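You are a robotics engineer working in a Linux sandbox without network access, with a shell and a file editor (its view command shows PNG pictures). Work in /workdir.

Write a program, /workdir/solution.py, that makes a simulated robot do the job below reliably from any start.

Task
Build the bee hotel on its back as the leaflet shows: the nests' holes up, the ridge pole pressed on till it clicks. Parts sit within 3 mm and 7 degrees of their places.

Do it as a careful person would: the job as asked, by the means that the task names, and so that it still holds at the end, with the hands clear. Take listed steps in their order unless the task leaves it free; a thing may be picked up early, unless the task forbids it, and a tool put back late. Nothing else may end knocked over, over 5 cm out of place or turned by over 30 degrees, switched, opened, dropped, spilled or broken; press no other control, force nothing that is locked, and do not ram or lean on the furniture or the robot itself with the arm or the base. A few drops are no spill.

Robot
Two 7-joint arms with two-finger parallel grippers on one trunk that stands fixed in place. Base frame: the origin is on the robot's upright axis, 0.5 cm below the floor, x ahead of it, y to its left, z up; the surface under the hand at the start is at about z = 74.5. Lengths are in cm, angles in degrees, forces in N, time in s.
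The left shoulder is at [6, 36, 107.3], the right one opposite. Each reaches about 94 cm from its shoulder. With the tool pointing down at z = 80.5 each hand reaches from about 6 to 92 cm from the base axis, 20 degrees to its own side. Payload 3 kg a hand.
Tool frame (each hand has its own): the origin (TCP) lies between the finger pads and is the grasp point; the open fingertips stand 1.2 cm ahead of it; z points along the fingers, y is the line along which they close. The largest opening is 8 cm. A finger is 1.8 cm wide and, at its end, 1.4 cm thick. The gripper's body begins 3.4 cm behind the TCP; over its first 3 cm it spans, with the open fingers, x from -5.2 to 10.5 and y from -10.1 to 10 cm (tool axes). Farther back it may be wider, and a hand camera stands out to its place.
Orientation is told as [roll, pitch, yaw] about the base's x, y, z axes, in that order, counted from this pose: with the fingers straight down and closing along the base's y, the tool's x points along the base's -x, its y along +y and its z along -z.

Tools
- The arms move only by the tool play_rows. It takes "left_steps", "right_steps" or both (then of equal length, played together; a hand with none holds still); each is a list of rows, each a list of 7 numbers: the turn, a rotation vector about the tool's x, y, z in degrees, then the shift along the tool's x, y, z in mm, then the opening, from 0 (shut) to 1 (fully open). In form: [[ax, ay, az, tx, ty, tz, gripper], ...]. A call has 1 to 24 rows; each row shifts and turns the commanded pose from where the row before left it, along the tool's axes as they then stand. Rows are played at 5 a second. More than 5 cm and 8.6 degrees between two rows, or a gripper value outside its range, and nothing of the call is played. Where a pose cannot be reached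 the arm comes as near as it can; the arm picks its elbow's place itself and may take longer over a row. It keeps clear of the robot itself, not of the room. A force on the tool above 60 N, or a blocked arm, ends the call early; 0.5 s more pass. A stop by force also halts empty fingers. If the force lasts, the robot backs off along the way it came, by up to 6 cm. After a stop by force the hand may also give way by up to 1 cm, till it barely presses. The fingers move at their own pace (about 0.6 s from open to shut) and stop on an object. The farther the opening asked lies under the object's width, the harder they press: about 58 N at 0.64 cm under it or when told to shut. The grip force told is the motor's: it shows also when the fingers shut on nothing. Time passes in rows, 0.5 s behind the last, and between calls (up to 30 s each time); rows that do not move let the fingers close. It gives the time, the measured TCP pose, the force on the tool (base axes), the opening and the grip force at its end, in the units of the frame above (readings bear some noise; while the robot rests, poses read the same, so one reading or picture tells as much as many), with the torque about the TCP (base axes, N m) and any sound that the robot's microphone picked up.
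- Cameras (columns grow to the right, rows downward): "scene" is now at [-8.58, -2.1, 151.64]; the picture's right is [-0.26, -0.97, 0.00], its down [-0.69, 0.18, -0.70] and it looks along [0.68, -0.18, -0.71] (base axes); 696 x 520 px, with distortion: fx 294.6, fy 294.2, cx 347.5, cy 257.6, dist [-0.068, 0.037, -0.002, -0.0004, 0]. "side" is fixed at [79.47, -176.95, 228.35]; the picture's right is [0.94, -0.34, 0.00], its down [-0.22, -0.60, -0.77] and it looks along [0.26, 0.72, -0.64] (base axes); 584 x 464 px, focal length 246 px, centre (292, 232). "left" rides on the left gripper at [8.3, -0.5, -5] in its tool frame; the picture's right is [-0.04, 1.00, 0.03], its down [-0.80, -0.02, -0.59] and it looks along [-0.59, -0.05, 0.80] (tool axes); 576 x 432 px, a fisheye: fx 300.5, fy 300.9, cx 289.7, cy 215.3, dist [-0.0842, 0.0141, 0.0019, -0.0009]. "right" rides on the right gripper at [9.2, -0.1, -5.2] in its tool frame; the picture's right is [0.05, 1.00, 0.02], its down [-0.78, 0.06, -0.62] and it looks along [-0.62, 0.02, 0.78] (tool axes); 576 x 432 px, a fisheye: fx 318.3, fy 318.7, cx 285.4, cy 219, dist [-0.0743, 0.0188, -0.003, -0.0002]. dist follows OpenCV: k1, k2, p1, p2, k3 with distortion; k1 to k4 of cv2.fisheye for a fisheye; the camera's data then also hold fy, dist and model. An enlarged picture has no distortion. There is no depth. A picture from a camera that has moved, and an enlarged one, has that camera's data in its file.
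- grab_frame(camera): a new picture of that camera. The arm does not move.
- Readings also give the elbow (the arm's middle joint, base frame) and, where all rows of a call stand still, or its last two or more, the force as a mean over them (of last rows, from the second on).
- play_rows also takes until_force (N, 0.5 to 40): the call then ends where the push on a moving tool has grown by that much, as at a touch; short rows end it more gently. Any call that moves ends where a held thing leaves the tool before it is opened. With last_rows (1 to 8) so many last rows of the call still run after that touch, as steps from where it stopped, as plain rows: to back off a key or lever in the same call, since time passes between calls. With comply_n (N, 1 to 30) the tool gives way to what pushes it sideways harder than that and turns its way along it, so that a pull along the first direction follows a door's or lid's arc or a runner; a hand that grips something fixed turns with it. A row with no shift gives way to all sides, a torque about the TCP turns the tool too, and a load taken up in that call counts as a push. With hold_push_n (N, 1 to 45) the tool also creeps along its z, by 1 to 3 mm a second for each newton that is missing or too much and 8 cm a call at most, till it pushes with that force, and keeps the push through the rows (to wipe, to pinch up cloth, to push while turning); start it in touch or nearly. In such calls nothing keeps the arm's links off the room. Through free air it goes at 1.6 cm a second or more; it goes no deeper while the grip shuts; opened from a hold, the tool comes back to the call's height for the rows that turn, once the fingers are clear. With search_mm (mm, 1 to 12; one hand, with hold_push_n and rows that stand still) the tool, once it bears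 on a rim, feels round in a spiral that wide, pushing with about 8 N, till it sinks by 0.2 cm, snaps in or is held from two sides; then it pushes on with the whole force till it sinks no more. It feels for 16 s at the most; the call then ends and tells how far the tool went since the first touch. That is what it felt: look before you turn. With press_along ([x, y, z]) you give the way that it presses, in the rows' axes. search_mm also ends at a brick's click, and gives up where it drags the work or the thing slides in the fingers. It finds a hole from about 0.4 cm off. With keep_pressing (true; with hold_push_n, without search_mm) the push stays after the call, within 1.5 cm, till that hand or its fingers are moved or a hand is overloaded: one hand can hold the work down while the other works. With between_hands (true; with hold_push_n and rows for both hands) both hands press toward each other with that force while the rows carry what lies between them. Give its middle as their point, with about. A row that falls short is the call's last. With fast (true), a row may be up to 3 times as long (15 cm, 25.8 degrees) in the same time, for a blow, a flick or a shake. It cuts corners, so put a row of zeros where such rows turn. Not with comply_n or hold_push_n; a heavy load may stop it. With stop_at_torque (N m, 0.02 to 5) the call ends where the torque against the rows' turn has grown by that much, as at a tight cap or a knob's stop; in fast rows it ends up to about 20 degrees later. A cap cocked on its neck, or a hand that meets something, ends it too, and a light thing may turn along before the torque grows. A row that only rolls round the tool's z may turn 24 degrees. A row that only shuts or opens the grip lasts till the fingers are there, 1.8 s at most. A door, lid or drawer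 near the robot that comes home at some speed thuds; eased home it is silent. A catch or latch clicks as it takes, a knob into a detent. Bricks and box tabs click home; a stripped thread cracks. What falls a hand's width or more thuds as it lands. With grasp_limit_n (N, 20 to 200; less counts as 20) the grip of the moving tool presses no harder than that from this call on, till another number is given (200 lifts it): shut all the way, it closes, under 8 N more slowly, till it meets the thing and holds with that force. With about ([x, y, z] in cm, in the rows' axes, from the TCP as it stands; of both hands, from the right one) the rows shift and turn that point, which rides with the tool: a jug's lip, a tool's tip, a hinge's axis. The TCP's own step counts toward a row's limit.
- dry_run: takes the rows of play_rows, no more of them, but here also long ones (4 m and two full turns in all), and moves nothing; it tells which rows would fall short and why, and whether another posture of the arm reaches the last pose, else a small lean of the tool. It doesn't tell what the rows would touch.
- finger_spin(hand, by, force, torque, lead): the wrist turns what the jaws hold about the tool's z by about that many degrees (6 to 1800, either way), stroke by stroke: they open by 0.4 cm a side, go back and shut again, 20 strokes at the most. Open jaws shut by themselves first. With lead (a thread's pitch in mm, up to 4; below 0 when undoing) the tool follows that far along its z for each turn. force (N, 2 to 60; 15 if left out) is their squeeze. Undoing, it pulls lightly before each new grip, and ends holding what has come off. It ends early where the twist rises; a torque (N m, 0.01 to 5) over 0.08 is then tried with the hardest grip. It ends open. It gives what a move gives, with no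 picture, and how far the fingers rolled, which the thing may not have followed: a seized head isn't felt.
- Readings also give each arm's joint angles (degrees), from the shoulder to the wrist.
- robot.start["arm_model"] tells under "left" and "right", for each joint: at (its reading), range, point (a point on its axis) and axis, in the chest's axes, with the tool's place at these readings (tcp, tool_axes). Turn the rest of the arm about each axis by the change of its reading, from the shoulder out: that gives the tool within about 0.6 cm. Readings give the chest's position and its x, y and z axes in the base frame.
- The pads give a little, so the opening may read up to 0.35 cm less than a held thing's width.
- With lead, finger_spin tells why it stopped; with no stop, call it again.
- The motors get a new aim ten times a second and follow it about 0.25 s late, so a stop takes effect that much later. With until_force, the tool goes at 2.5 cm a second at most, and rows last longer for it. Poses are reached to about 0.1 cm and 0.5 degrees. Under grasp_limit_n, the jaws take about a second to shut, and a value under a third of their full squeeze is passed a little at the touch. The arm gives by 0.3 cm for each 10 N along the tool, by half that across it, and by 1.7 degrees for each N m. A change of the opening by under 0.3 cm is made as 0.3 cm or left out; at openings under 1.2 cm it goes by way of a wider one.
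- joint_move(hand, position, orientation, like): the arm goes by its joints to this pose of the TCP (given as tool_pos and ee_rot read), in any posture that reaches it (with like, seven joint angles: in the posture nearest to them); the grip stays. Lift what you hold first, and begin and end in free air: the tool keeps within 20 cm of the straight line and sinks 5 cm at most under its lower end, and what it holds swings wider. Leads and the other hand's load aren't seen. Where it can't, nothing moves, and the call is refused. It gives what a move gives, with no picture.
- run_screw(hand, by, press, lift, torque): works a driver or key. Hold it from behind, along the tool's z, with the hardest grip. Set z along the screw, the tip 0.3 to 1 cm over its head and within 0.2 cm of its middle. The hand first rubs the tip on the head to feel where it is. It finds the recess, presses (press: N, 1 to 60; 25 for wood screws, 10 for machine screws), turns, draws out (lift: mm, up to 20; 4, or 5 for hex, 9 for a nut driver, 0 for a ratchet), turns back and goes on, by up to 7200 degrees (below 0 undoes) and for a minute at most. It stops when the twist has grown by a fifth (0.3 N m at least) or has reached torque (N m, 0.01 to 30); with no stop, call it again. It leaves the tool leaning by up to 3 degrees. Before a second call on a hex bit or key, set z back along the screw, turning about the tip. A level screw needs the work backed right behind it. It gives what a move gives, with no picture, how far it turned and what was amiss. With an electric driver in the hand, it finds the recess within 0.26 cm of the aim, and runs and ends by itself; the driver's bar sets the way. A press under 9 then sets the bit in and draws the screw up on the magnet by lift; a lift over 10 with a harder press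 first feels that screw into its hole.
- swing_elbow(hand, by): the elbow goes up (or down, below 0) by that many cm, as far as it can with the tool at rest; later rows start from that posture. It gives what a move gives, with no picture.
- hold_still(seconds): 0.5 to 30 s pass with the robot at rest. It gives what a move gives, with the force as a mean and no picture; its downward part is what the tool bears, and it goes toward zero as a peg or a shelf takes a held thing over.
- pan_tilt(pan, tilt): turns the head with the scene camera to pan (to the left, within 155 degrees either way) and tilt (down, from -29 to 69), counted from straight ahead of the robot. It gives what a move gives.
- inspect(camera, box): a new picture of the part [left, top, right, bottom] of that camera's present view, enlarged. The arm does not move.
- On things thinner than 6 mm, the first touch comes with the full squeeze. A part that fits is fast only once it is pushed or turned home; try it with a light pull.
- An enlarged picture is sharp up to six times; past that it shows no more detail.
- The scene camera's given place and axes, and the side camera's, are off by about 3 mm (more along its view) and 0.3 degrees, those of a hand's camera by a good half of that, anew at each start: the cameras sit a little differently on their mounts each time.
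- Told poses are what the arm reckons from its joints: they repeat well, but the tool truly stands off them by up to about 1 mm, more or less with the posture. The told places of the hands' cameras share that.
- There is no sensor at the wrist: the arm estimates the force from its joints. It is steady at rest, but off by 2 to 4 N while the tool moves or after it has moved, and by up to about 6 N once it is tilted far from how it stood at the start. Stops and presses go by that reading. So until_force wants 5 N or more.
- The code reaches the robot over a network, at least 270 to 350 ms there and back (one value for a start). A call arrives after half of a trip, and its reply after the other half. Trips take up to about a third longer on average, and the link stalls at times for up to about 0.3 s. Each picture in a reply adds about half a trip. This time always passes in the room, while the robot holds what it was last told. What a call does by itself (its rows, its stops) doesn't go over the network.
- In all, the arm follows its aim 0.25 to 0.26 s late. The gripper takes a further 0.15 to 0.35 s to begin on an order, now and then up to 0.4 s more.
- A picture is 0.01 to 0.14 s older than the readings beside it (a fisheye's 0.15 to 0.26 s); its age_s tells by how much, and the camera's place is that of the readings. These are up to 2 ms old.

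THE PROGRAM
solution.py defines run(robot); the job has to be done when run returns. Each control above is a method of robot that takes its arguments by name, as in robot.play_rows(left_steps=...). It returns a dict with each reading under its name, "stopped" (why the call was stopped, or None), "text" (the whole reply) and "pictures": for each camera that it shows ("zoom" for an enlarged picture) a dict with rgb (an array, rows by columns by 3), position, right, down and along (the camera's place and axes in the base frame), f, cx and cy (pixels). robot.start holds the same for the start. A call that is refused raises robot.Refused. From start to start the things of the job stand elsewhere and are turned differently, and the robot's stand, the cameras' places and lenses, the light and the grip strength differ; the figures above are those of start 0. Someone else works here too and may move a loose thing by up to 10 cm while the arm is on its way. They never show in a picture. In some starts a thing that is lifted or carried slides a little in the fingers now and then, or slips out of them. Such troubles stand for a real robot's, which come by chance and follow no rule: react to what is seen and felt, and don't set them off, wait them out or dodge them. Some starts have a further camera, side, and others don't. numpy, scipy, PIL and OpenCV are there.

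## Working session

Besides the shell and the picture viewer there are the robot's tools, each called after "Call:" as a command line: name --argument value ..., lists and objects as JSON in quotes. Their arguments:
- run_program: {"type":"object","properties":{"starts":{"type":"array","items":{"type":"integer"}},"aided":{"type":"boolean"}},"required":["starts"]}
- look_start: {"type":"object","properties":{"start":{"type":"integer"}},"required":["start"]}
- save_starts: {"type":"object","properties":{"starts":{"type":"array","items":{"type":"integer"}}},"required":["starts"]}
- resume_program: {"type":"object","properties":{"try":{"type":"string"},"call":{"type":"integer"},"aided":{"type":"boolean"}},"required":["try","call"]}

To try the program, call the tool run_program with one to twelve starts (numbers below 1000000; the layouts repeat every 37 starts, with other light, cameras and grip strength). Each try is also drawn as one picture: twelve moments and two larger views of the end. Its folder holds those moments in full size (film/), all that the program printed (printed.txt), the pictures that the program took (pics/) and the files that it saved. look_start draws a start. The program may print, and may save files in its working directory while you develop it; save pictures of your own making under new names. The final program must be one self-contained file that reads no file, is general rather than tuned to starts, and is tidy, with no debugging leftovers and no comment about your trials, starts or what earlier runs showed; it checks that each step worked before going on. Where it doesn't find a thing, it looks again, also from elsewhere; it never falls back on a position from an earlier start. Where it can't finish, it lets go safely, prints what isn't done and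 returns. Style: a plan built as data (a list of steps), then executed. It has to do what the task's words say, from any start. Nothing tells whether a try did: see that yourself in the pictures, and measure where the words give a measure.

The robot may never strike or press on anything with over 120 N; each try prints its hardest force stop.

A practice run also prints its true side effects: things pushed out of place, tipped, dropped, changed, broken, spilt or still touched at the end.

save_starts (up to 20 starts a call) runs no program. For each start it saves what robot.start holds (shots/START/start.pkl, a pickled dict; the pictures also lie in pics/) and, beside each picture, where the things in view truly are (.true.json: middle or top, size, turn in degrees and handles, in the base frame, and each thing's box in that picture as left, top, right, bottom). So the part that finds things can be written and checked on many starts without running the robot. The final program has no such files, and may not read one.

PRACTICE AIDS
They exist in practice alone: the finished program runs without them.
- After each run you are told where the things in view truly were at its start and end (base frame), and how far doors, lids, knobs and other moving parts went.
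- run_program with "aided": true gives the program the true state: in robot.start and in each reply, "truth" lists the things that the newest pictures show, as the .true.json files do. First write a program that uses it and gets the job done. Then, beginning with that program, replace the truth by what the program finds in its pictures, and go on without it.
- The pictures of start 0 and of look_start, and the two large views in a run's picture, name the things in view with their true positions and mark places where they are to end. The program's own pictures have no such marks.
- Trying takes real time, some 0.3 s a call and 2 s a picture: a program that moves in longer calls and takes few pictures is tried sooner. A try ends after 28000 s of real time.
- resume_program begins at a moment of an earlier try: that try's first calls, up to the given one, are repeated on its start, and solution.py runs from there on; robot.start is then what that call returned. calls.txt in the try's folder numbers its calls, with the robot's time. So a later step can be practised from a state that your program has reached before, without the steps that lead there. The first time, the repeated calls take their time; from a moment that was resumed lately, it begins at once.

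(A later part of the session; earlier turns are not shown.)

View /workdir/pics/m.png

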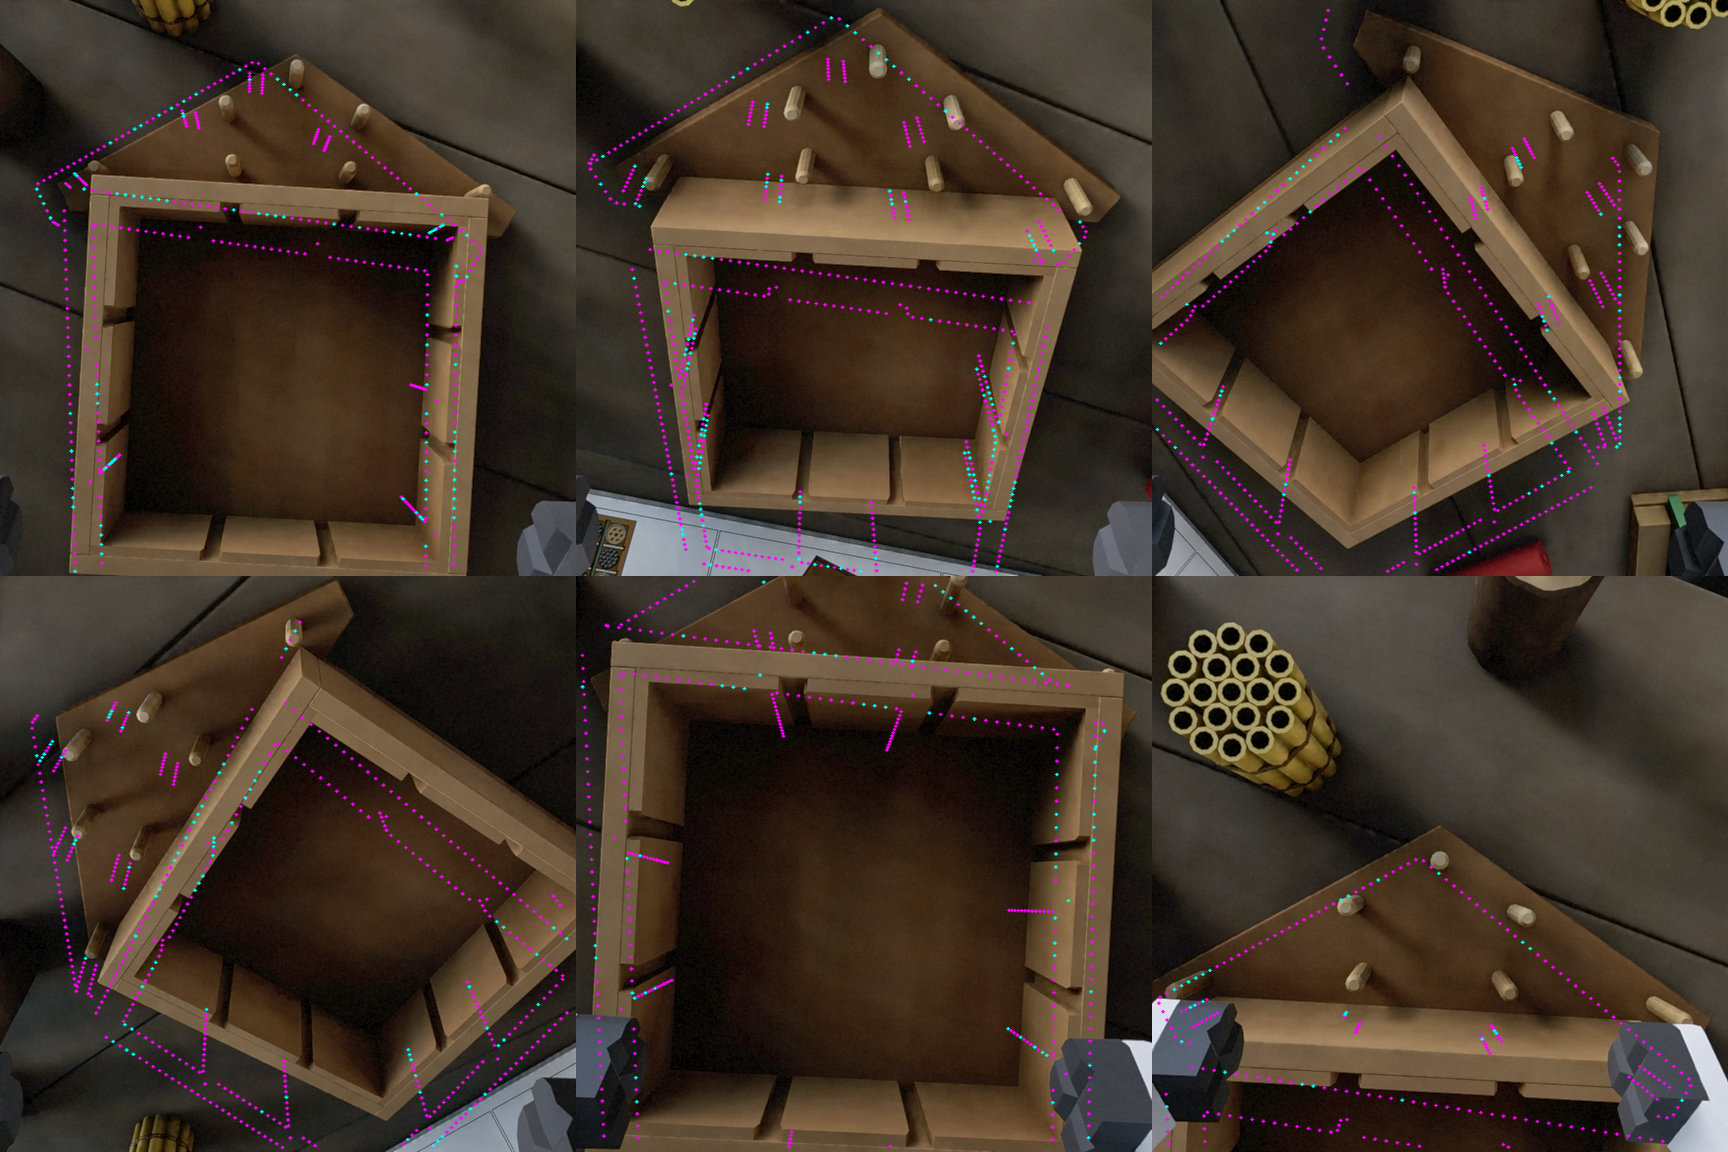

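```bash
cd /workdir && ls -la . src dev && cat src/a_geometry.py src/b_models.py
```

```text
.:
total 40
drwxr-xr-x  8 agent agent 4096 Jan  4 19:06 .
drwxr-xr-x 22 root  root  4096 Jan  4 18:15 ..
drwxr-xr-x  2 agent agent 4096 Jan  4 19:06 dev
drwxr-xr-x  2 agent agent 4096 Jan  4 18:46 pics
drwxr-xr-x 12 agent agent 4096 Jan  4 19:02 runs
drwxr-xr-x 42 agent agent 4096 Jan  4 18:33 shots
-rw-r--r--  1 agent agent 3311 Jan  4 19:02 solution.py
drwxr-xr-x  2 agent agent 4096 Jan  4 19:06 src
drwxr-xr-x  3 agent agent 4096 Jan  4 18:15 start0

dev:
total 32
drwxr-xr-x 2 agent agent 4096 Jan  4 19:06 .
drwxr-xr-x 8 agent agent 4096 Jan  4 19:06 ..
-rw-r--r-- 1 agent agent 2099 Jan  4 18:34 base0.py
-rw-r--r-- 1 agent agent 1648 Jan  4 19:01 leaf.py
-rw-r--r-- 1 agent agent 1849 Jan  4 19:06 lib.py
-rw-r--r-- 1 agent agent  804 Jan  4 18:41 mont.py
-rw-r--r-- 1 agent agent  646 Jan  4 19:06 t1.py
-rw-r--r-- 1 agent agent 2625 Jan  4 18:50 tri.py

src:
total 44
drwxr-xr-x 2 agent agent  4096 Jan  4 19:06 .
drwxr-xr-x 8 agent agent  4096 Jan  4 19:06 ..
-rw-r--r-- 1 agent agent  2519 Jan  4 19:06 a_geometry.py
-rw-r--r-- 1 agent agent 10679 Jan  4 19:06 b_models.py
-rw-r--r-- 1 agent agent 12829 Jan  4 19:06 c_vision.py
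-rw-r--r-- 1 agent agent  1364 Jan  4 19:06 d_arm.py
"""Builds the bee hotel on its back, step by step as the leaflet shows.

Every part is found by fitting its model to the hand cameras' pictures.  Lengths are in cm,
angles in degrees, and a pose is a 4 x 4 matrix in the base frame unless it is named otherwise.
"""
import itertools
from collections import namedtuple

import cv2
import numpy as np
from scipy import fft
from scipy.spatial import ConvexHull, cKDTree
from scipy.spatial.transform import Rotation

# ---------------------------------------------------------------------------- poses

X, Y, Z = np.eye(3)


def unit(v):
    v = np.asarray(v, float)
    return v / np.maximum(np.linalg.norm(v, axis=-1, keepdims=True), 1e-9)


def pose(position=(0, 0, 0), axes=np.eye(3)):
    matrix = np.eye(4)
    matrix[:3, :3], matrix[:3, 3] = axes, position
    return matrix


def turn(rotvec):
    return pose(axes=Rotation.from_rotvec(rotvec, degrees=True).as_matrix())


def flat_pose(x, y, z, yaw=0.0):
    return pose((x, y, z)) @ turn(Z * yaw)


def inverse(matrix):
    return pose(-matrix[:3, :3].T @ matrix[:3, 3], matrix[:3, :3].T)


def apply(matrix, points):
    return np.asarray(points, float) @ matrix[:3, :3].T + matrix[:3, 3]


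def shifted(matrix, by):
    return pose(by) @ matrix


def turn_between(a, b):
    """The rotation vector from pose a to pose b, in a's axes."""
    return Rotation.from_matrix(a[:3, :3].T @ b[:3, :3]).as_rotvec(degrees=True)


def angle_between(a, b):
    return np.degrees(np.arccos(np.clip((np.sum(a[:3, :3] * b[:3, :3]) - 1) / 2, -1, 1)))


def gap(a, b):
    return np.linalg.norm(a[:3, 3] - b[:3, 3])


def heading(v):
    return np.degrees(np.arctan2(v[1], v[0]))


def wrap(angle, period=360.0):
    return (angle + period / 2) % period - period / 2


def ring(radius, count, centre=(0, 0), start=0.0):
    angles = np.radians(start + 360 * np.arange(count) / count)
    return np.add(centre, radius * np.c_[np.cos(angles), np.sin(angles)])


def stack(*layers):
    """The corners of a solid, from (outline, height) pairs."""
    return np.vstack([np.c_[outline, np.full(len(outline), z)] for outline, z in layers])


def box(x, y, z):
    return np.array(list(itertools.product(x, y, z)), float)


def rectangle(half_x, half_y, centre=(0, 0)):
    return np.add(centre, [(-half_x, -half_y), (half_x, -half_y), (half_x, half_y), (-half_x, half_y)])


def along(a, b, spacing):
    count = max(1, int(round(np.linalg.norm(b - a) / spacing)))
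    return a + (b - a) * ((np.arange(count) + 0.5) / count)[:, None]


# ---------------------------------------------------------------------------- the kit's parts
# Sizes are for a kit of scale 1; the scale of the kit at hand is measured.  A part's origin is
# the middle of its underside.  The shell's is under the middle of its box, with y to the ridge.

FLOOR, RIM, PEG_TOP = 1.2, 5.83, 3.9
OUTER, INNER, GROOVE = 8.25, 7.05, 7.47
PITCH = 4.9
DIVIDER = (14.6, 0.6, 4.42)
NEST = (4.0, 4.0, 6.44)
GABLE = (14.5, 4.1, 4.42)
ROOF = (11.1, 1.4, 7.55)
POLE = (2.2, 2.2, 8.8)
GABLE_PEG, GABLE_BORE = (2.62, 9.55), -0.8
ROOF_MIDDLE, ROOF_BORE, ROOF_SLOPE = (5.81, 10.52), 3.17, 30.0
RIDGE_PEG = 13.85
PLATE_TIP, EAVE = 15.17, 10.95
RACK_FLOOR, RACK_TOP = 0.8, 2.4


class Shape:
    """A union of convex solids, with the edges a camera can see of it and points on its skin."""

    def __init__(self, size, colour, period):
        self.size, self.colour, self.period = np.array(size), colour, period
        self.solids, self.corners = [], np.zeros((0, 3))
        self.edges = np.zeros((0, 4, 3))    # point, direction, and each side's normal times its width
        self.outline = np.zeros((0, 2, 2))  # the top face's border: point, and normal into the face
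        self.skin = np.zeros((0, 3))

    def add_solid(self, corners, shown=lambda points, directions: True):
        planes = ConvexHull(corners).equations
        planes = planes[np.unique(planes.round(3) + 0.0, axis=0, return_index=True)[1]]
        on = np.abs(corners @ planes[:, :3].T + planes[:, 3]) < 2e-3
        edges = []
        for i, j in itertools.combinations(range(len(planes)), 2):
            ends = corners[on[:, i] & on[:, j]]
            if len(ends) == 2:
                way = unit(ends[1] - ends[0])
                sides = [planes[k, :3] * np.linalg.norm(np.cross(corners[on[:, k]] - ends[0], way), axis=1).max()
                         for k in (i, j)]
                edges += [(point, way, *sides) for point in along(*ends, 0.35)]
        edges = np.array(edges)
        edges = edges[shown(edges[:, 0], edges[:, 1]) & (self.depth(edges[:, 0]) > 0.01)]
        apart = (self.edges[:, 0] @ planes[:, :3].T + planes[:, 3]).max(axis=1) > 0.01
        self.edges = np.vstack([self.edges[apart], edges])
        grid = box(*(np.linspace(a, b, int((b - a) / 0.55) + 2) for a, b in zip(corners.min(0), corners.max(0))))
        depths = grid @ planes[:, :3].T + planes[:, 3]
        skin = (grid - depths.max(1)[:, None] * planes[depths.argmax(1), :3])[np.abs(depths.max(1)) < 0.25]
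        skin = skin[(skin @ planes[:, :3].T + planes[:, 3]).max(axis=1) < 0.02]
        self.skin = np.vstack([self.skin, skin, corners])
        self.solids.append(planes)
        self.corners = np.vstack([self.corners, corners])

    def add_border(self, polygon, hole=False, drawn=True):
        """A border of the top face, counter-clockwise; drawn if it is not an edge of a solid already."""
        for a, b in zip(polygon, np.roll(polygon, -1, axis=0)):
            way = unit(b - a)
            inward = np.array([-way[1], way[0]]) * (-1 if hole else 1)
            self.outline = np.vstack([self.outline, [(point, inward) for point in along(a, b, 0.25)]])
            if drawn:
                for point in along(a, b, 0.35):
                    self.add_mark((*point, self.size[2]), (*way, 0), Z)

    def add_hole(self, centre, radius):
        self.add_border(ring(radius / np.cos(np.pi / 8), 8, centre), hole=True)

    def add_mark(self, point, direction, facing):
        """An edge that shows whenever the surface that bears it faces the camera."""
        self.edges = np.vstack([self.edges, [(point, direction, facing, np.zeros(3))]])

    def depth(self, points):
        """Roughly how far the points lie outside the shape."""
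        depths = [(points @ planes[:, :3].T + planes[:, 3]).max(axis=1) for planes in self.solids]
        return np.min(depths, axis=0) if depths else np.ones(len(points))


def upright_only(points, directions):
    return np.abs(directions[:, 2]) > 0.99


def make_shell():
    shape = Shape((2 * OUTER, 2 * OUTER, RIM), "wood", 360)
    eave = PLATE_TIP - EAVE * np.tan(np.radians(ROOF_SLOPE))
    plate = [(0, PLATE_TIP), (EAVE, eave), (-EAVE, eave), (EAVE - 0.8, eave - 1.4), (0.8 - EAVE, eave - 1.4)]
    shape.add_solid(stack((plate, 0), (plate, FLOOR)), lambda p, d: p[:, 2] > 0.1)
    shape.add_solid(box((-OUTER, OUTER), (-OUTER, OUTER), (0, FLOOR)), lambda p, d: p[:, 2] > 0.1)
    for quarter in range(4):
        side = turn(Z * 90 * quarter)
        shape.add_solid(apply(side, box((-OUTER, OUTER), (GROOVE, OUTER), (FLOOR, RIM))))
        for span in ((-GROOVE, -PITCH / 2 - 0.35), (0.35 - PITCH / 2, PITCH / 2 - 0.35), (PITCH / 2 + 0.35, GROOVE)):
            shape.add_solid(apply(side, box(span, (INNER, GROOVE), (FLOOR, RIM))),
                            lambda p, d: np.abs(p[:, :2]).max(axis=1) < INNER + 0.01)
    bores = [apply(roof_seat(side), [(x, 0, 0)])[0, :2] for side in (-1, 1) for x in (-ROOF_BORE, ROOF_BORE)]
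    for peg in [(0, RIDGE_PEG), GABLE_PEG, (-GABLE_PEG[0], GABLE_PEG[1]), *bores]:
        shape.add_solid(stack((ring(0.3, 8, peg), FLOOR), (ring(0.3, 8, peg), PEG_TOP - 0.15)), upright_only)
    shape.add_border(rectangle(OUTER, OUTER), drawn=False)
    shape.add_border(rectangle(INNER, INNER), hole=True, drawn=False)
    return shape


def make_divider(colour, slots_up):
    shape = Shape(DIVIDER, colour, 180)
    end, half, height = DIVIDER[0] / 2, DIVIDER[1] / 2, DIVIDER[2]
    middle, slot = height / 2, PITCH / 2
    profiles = [[(-end + 0.2, 0), (end - 0.2, 0), (end, 0.45), (-end, 0.45), (end, middle), (-end, middle)]]
    for a, b in ((-end, -slot - 0.35), (0.35 - slot, slot - 0.35), (slot + 0.35, end)):
        profiles.append([(a, middle), (b, middle), (a, height - 0.45), (b, height - 0.45),
                         (a + 0.18, height), (b - 0.18, height)])
    for profile in profiles:
        shape.add_solid(np.array([(x, y, z if slots_up else height - z) for x, z in profile for y in (-half, half)]))
    shape.add_border(rectangle(end - 0.1, half), drawn=False)
    return shape


def make_block():
    shape = Shape(NEST, "red", 180)
    body, face = rectangle(2.015, 2.015), rectangle(1.89, 1.89)
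    shape.add_solid(stack((face, 0), (body, 0.125), (body, NEST[2] - 0.125), (face, NEST[2])))
    shape.add_border(rectangle(1.97, 1.97), drawn=False)
    for x in (-0.9, 0.9):
        shape.add_border(rectangle(0.25, 1.3, (x, 0)), hole=True)
    return shape


def make_canes():
    shape = Shape(NEST, "straw", 60)
    shape.add_solid(stack((ring(2.0, 12), 0), (ring(2.0, 12), NEST[2])), upright_only)
    for centre in [(0, 0), *ring(0.82, 6), *ring(1.6, 12)]:
        shape.add_hole(centre, 0.28)
    for x, y in ring(1, 12):
        shape.add_mark((2 * x, 2 * y, 0), (-y, x, 0), (x, y, -0.2))
    return shape


def make_log():
    shape = Shape(NEST, "wood", 60)
    body, face = ring(1.98, 24), ring(1.85, 24)
    shape.add_solid(stack((face, 0), (body, 0.13), (body, NEST[2] - 0.13), (face, NEST[2])),
                    lambda p, d: p[:, 2] < NEST[2] - 0.5)
    shape.add_border(face)
    shape.add_hole((0, 0), 0.35)
    for centre in ring(1.12, 6):
        shape.add_hole(centre, 0.27)
    return shape


def make_gable():
    shape = Shape(GABLE, "yellow", 360)
    end, half = GABLE[0] / 2, GABLE[1] / 2
    face = np.array([(-end, -half), (end, -half), (end, 0.4 - half), (0.8, half), (-0.8, half), (-end, 0.4 - half)])
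    shape.add_solid(stack((face, 0), (face, GABLE[2])))
    shape.add_border(face, drawn=False)
    for x, y, radius in ((-GABLE_PEG[0], GABLE_BORE, 0.34), (GABLE_PEG[0], GABLE_BORE, 0.4), (0, -0.8, 0.35),
                         (0, 0.8, 0.35), (-1.31, 0, 0.26), (1.31, 0, 0.26), (-4.24, -1.2, 0.26), (4.24, -1.2, 0.26)):
        shape.add_hole((x, y), radius)
    return shape


def make_roof():
    shape = Shape(ROOF, "blue", 180)
    face = rectangle(ROOF[0] / 2, ROOF[1] / 2)
    shape.add_solid(stack((face, 0), (face, ROOF[2])))
    shape.add_border(face, drawn=False)
    for x in (-ROOF_BORE, ROOF_BORE):
        shape.add_hole((x, 0), 0.35)
    return shape


def make_pole():
    shape = Shape(POLE, "red", 360)
    body = ring(POLE[0] / 2, 20)
    shape.add_solid(stack((body, 0), (body, POLE[2] - 0.25), (ring(POLE[0] / 2 - 0.25, 20), POLE[2])))
    for x, y in ring(1, 12):
        shape.add_mark((0.4 * x, 0.4 * y, 0), (-y, x, 0), -Z)
    return shape


def make_slab(corners):
    shape = Shape(np.ptp(corners, axis=0), None, 360)
    shape.add_solid(corners, lambda p, d: False)
    return shape


def roof_seat(side):
    return flat_pose(side * ROOF_MIDDLE[0], ROOF_MIDDLE[1], FLOOR, -side * ROOF_SLOPE)


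def make_shapes():
    return {"shell": make_shell(), "white divider": make_divider("white", True),
            "green divider": make_divider("green", False), "nest block": make_block(),
            "cane bundle": make_canes(), "drilled log": make_log(), "gable block": make_gable(),
            "roof board": make_roof(), "ridge pole": make_pole()}


class Thing:
    """A shape somewhere in the room."""

    def __init__(self, kind, shape, at, scale):
        self.kind, self.shape, self.at, self.scale = kind, shape, at, scale
        self.seat = None

    def copy(self, at):
        return Thing(self.kind, self.shape, at, self.scale)

    def place(self, points):
        return apply(self.at, np.asarray(points) * self.scale)

    @property
    def size(self):
        return self.shape.size * self.scale

    @property
    def middle(self):
        return self.place(Z * self.shape.size[2] / 2)

    @property
    def skin(self):
        return self.place(self.shape.skin)

    def hides(self, eye, points):
        """Which of the points this thing hides from the eye."""
        back = inverse(self.at)
        eye = apply(back, eye) / self.scale
        rays = apply(back, points) / self.scale - eye
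        low, high = self.shape.corners.min(axis=0), self.shape.corners.max(axis=0)
        near = np.flatnonzero(pierced(np.c_[np.vstack([np.eye(3), -np.eye(3)]), np.r_[-high, low]], eye, rays))
        hidden = np.zeros(len(points), bool)
        if len(near):
            hidden[near] = np.any([pierced(planes, eye, rays[near]) for planes in self.shape.solids], axis=0)
        return hidden


def pierced(planes, eye, rays):
    """Which of the stretches from the eye to eye + ray pass through a convex solid."""
    rates = rays @ planes[:, :3].T + 1e-12
    crossings = -(planes[:, :3] @ eye + planes[:, 3] + 0.01) / rates
    enter = np.where(rates < 0, crossings, 0).max(axis=1, initial=0)
    leave = np.where(rates > 0, crossings, 1).min(axis=1, initial=1)
    return enter < leave
```

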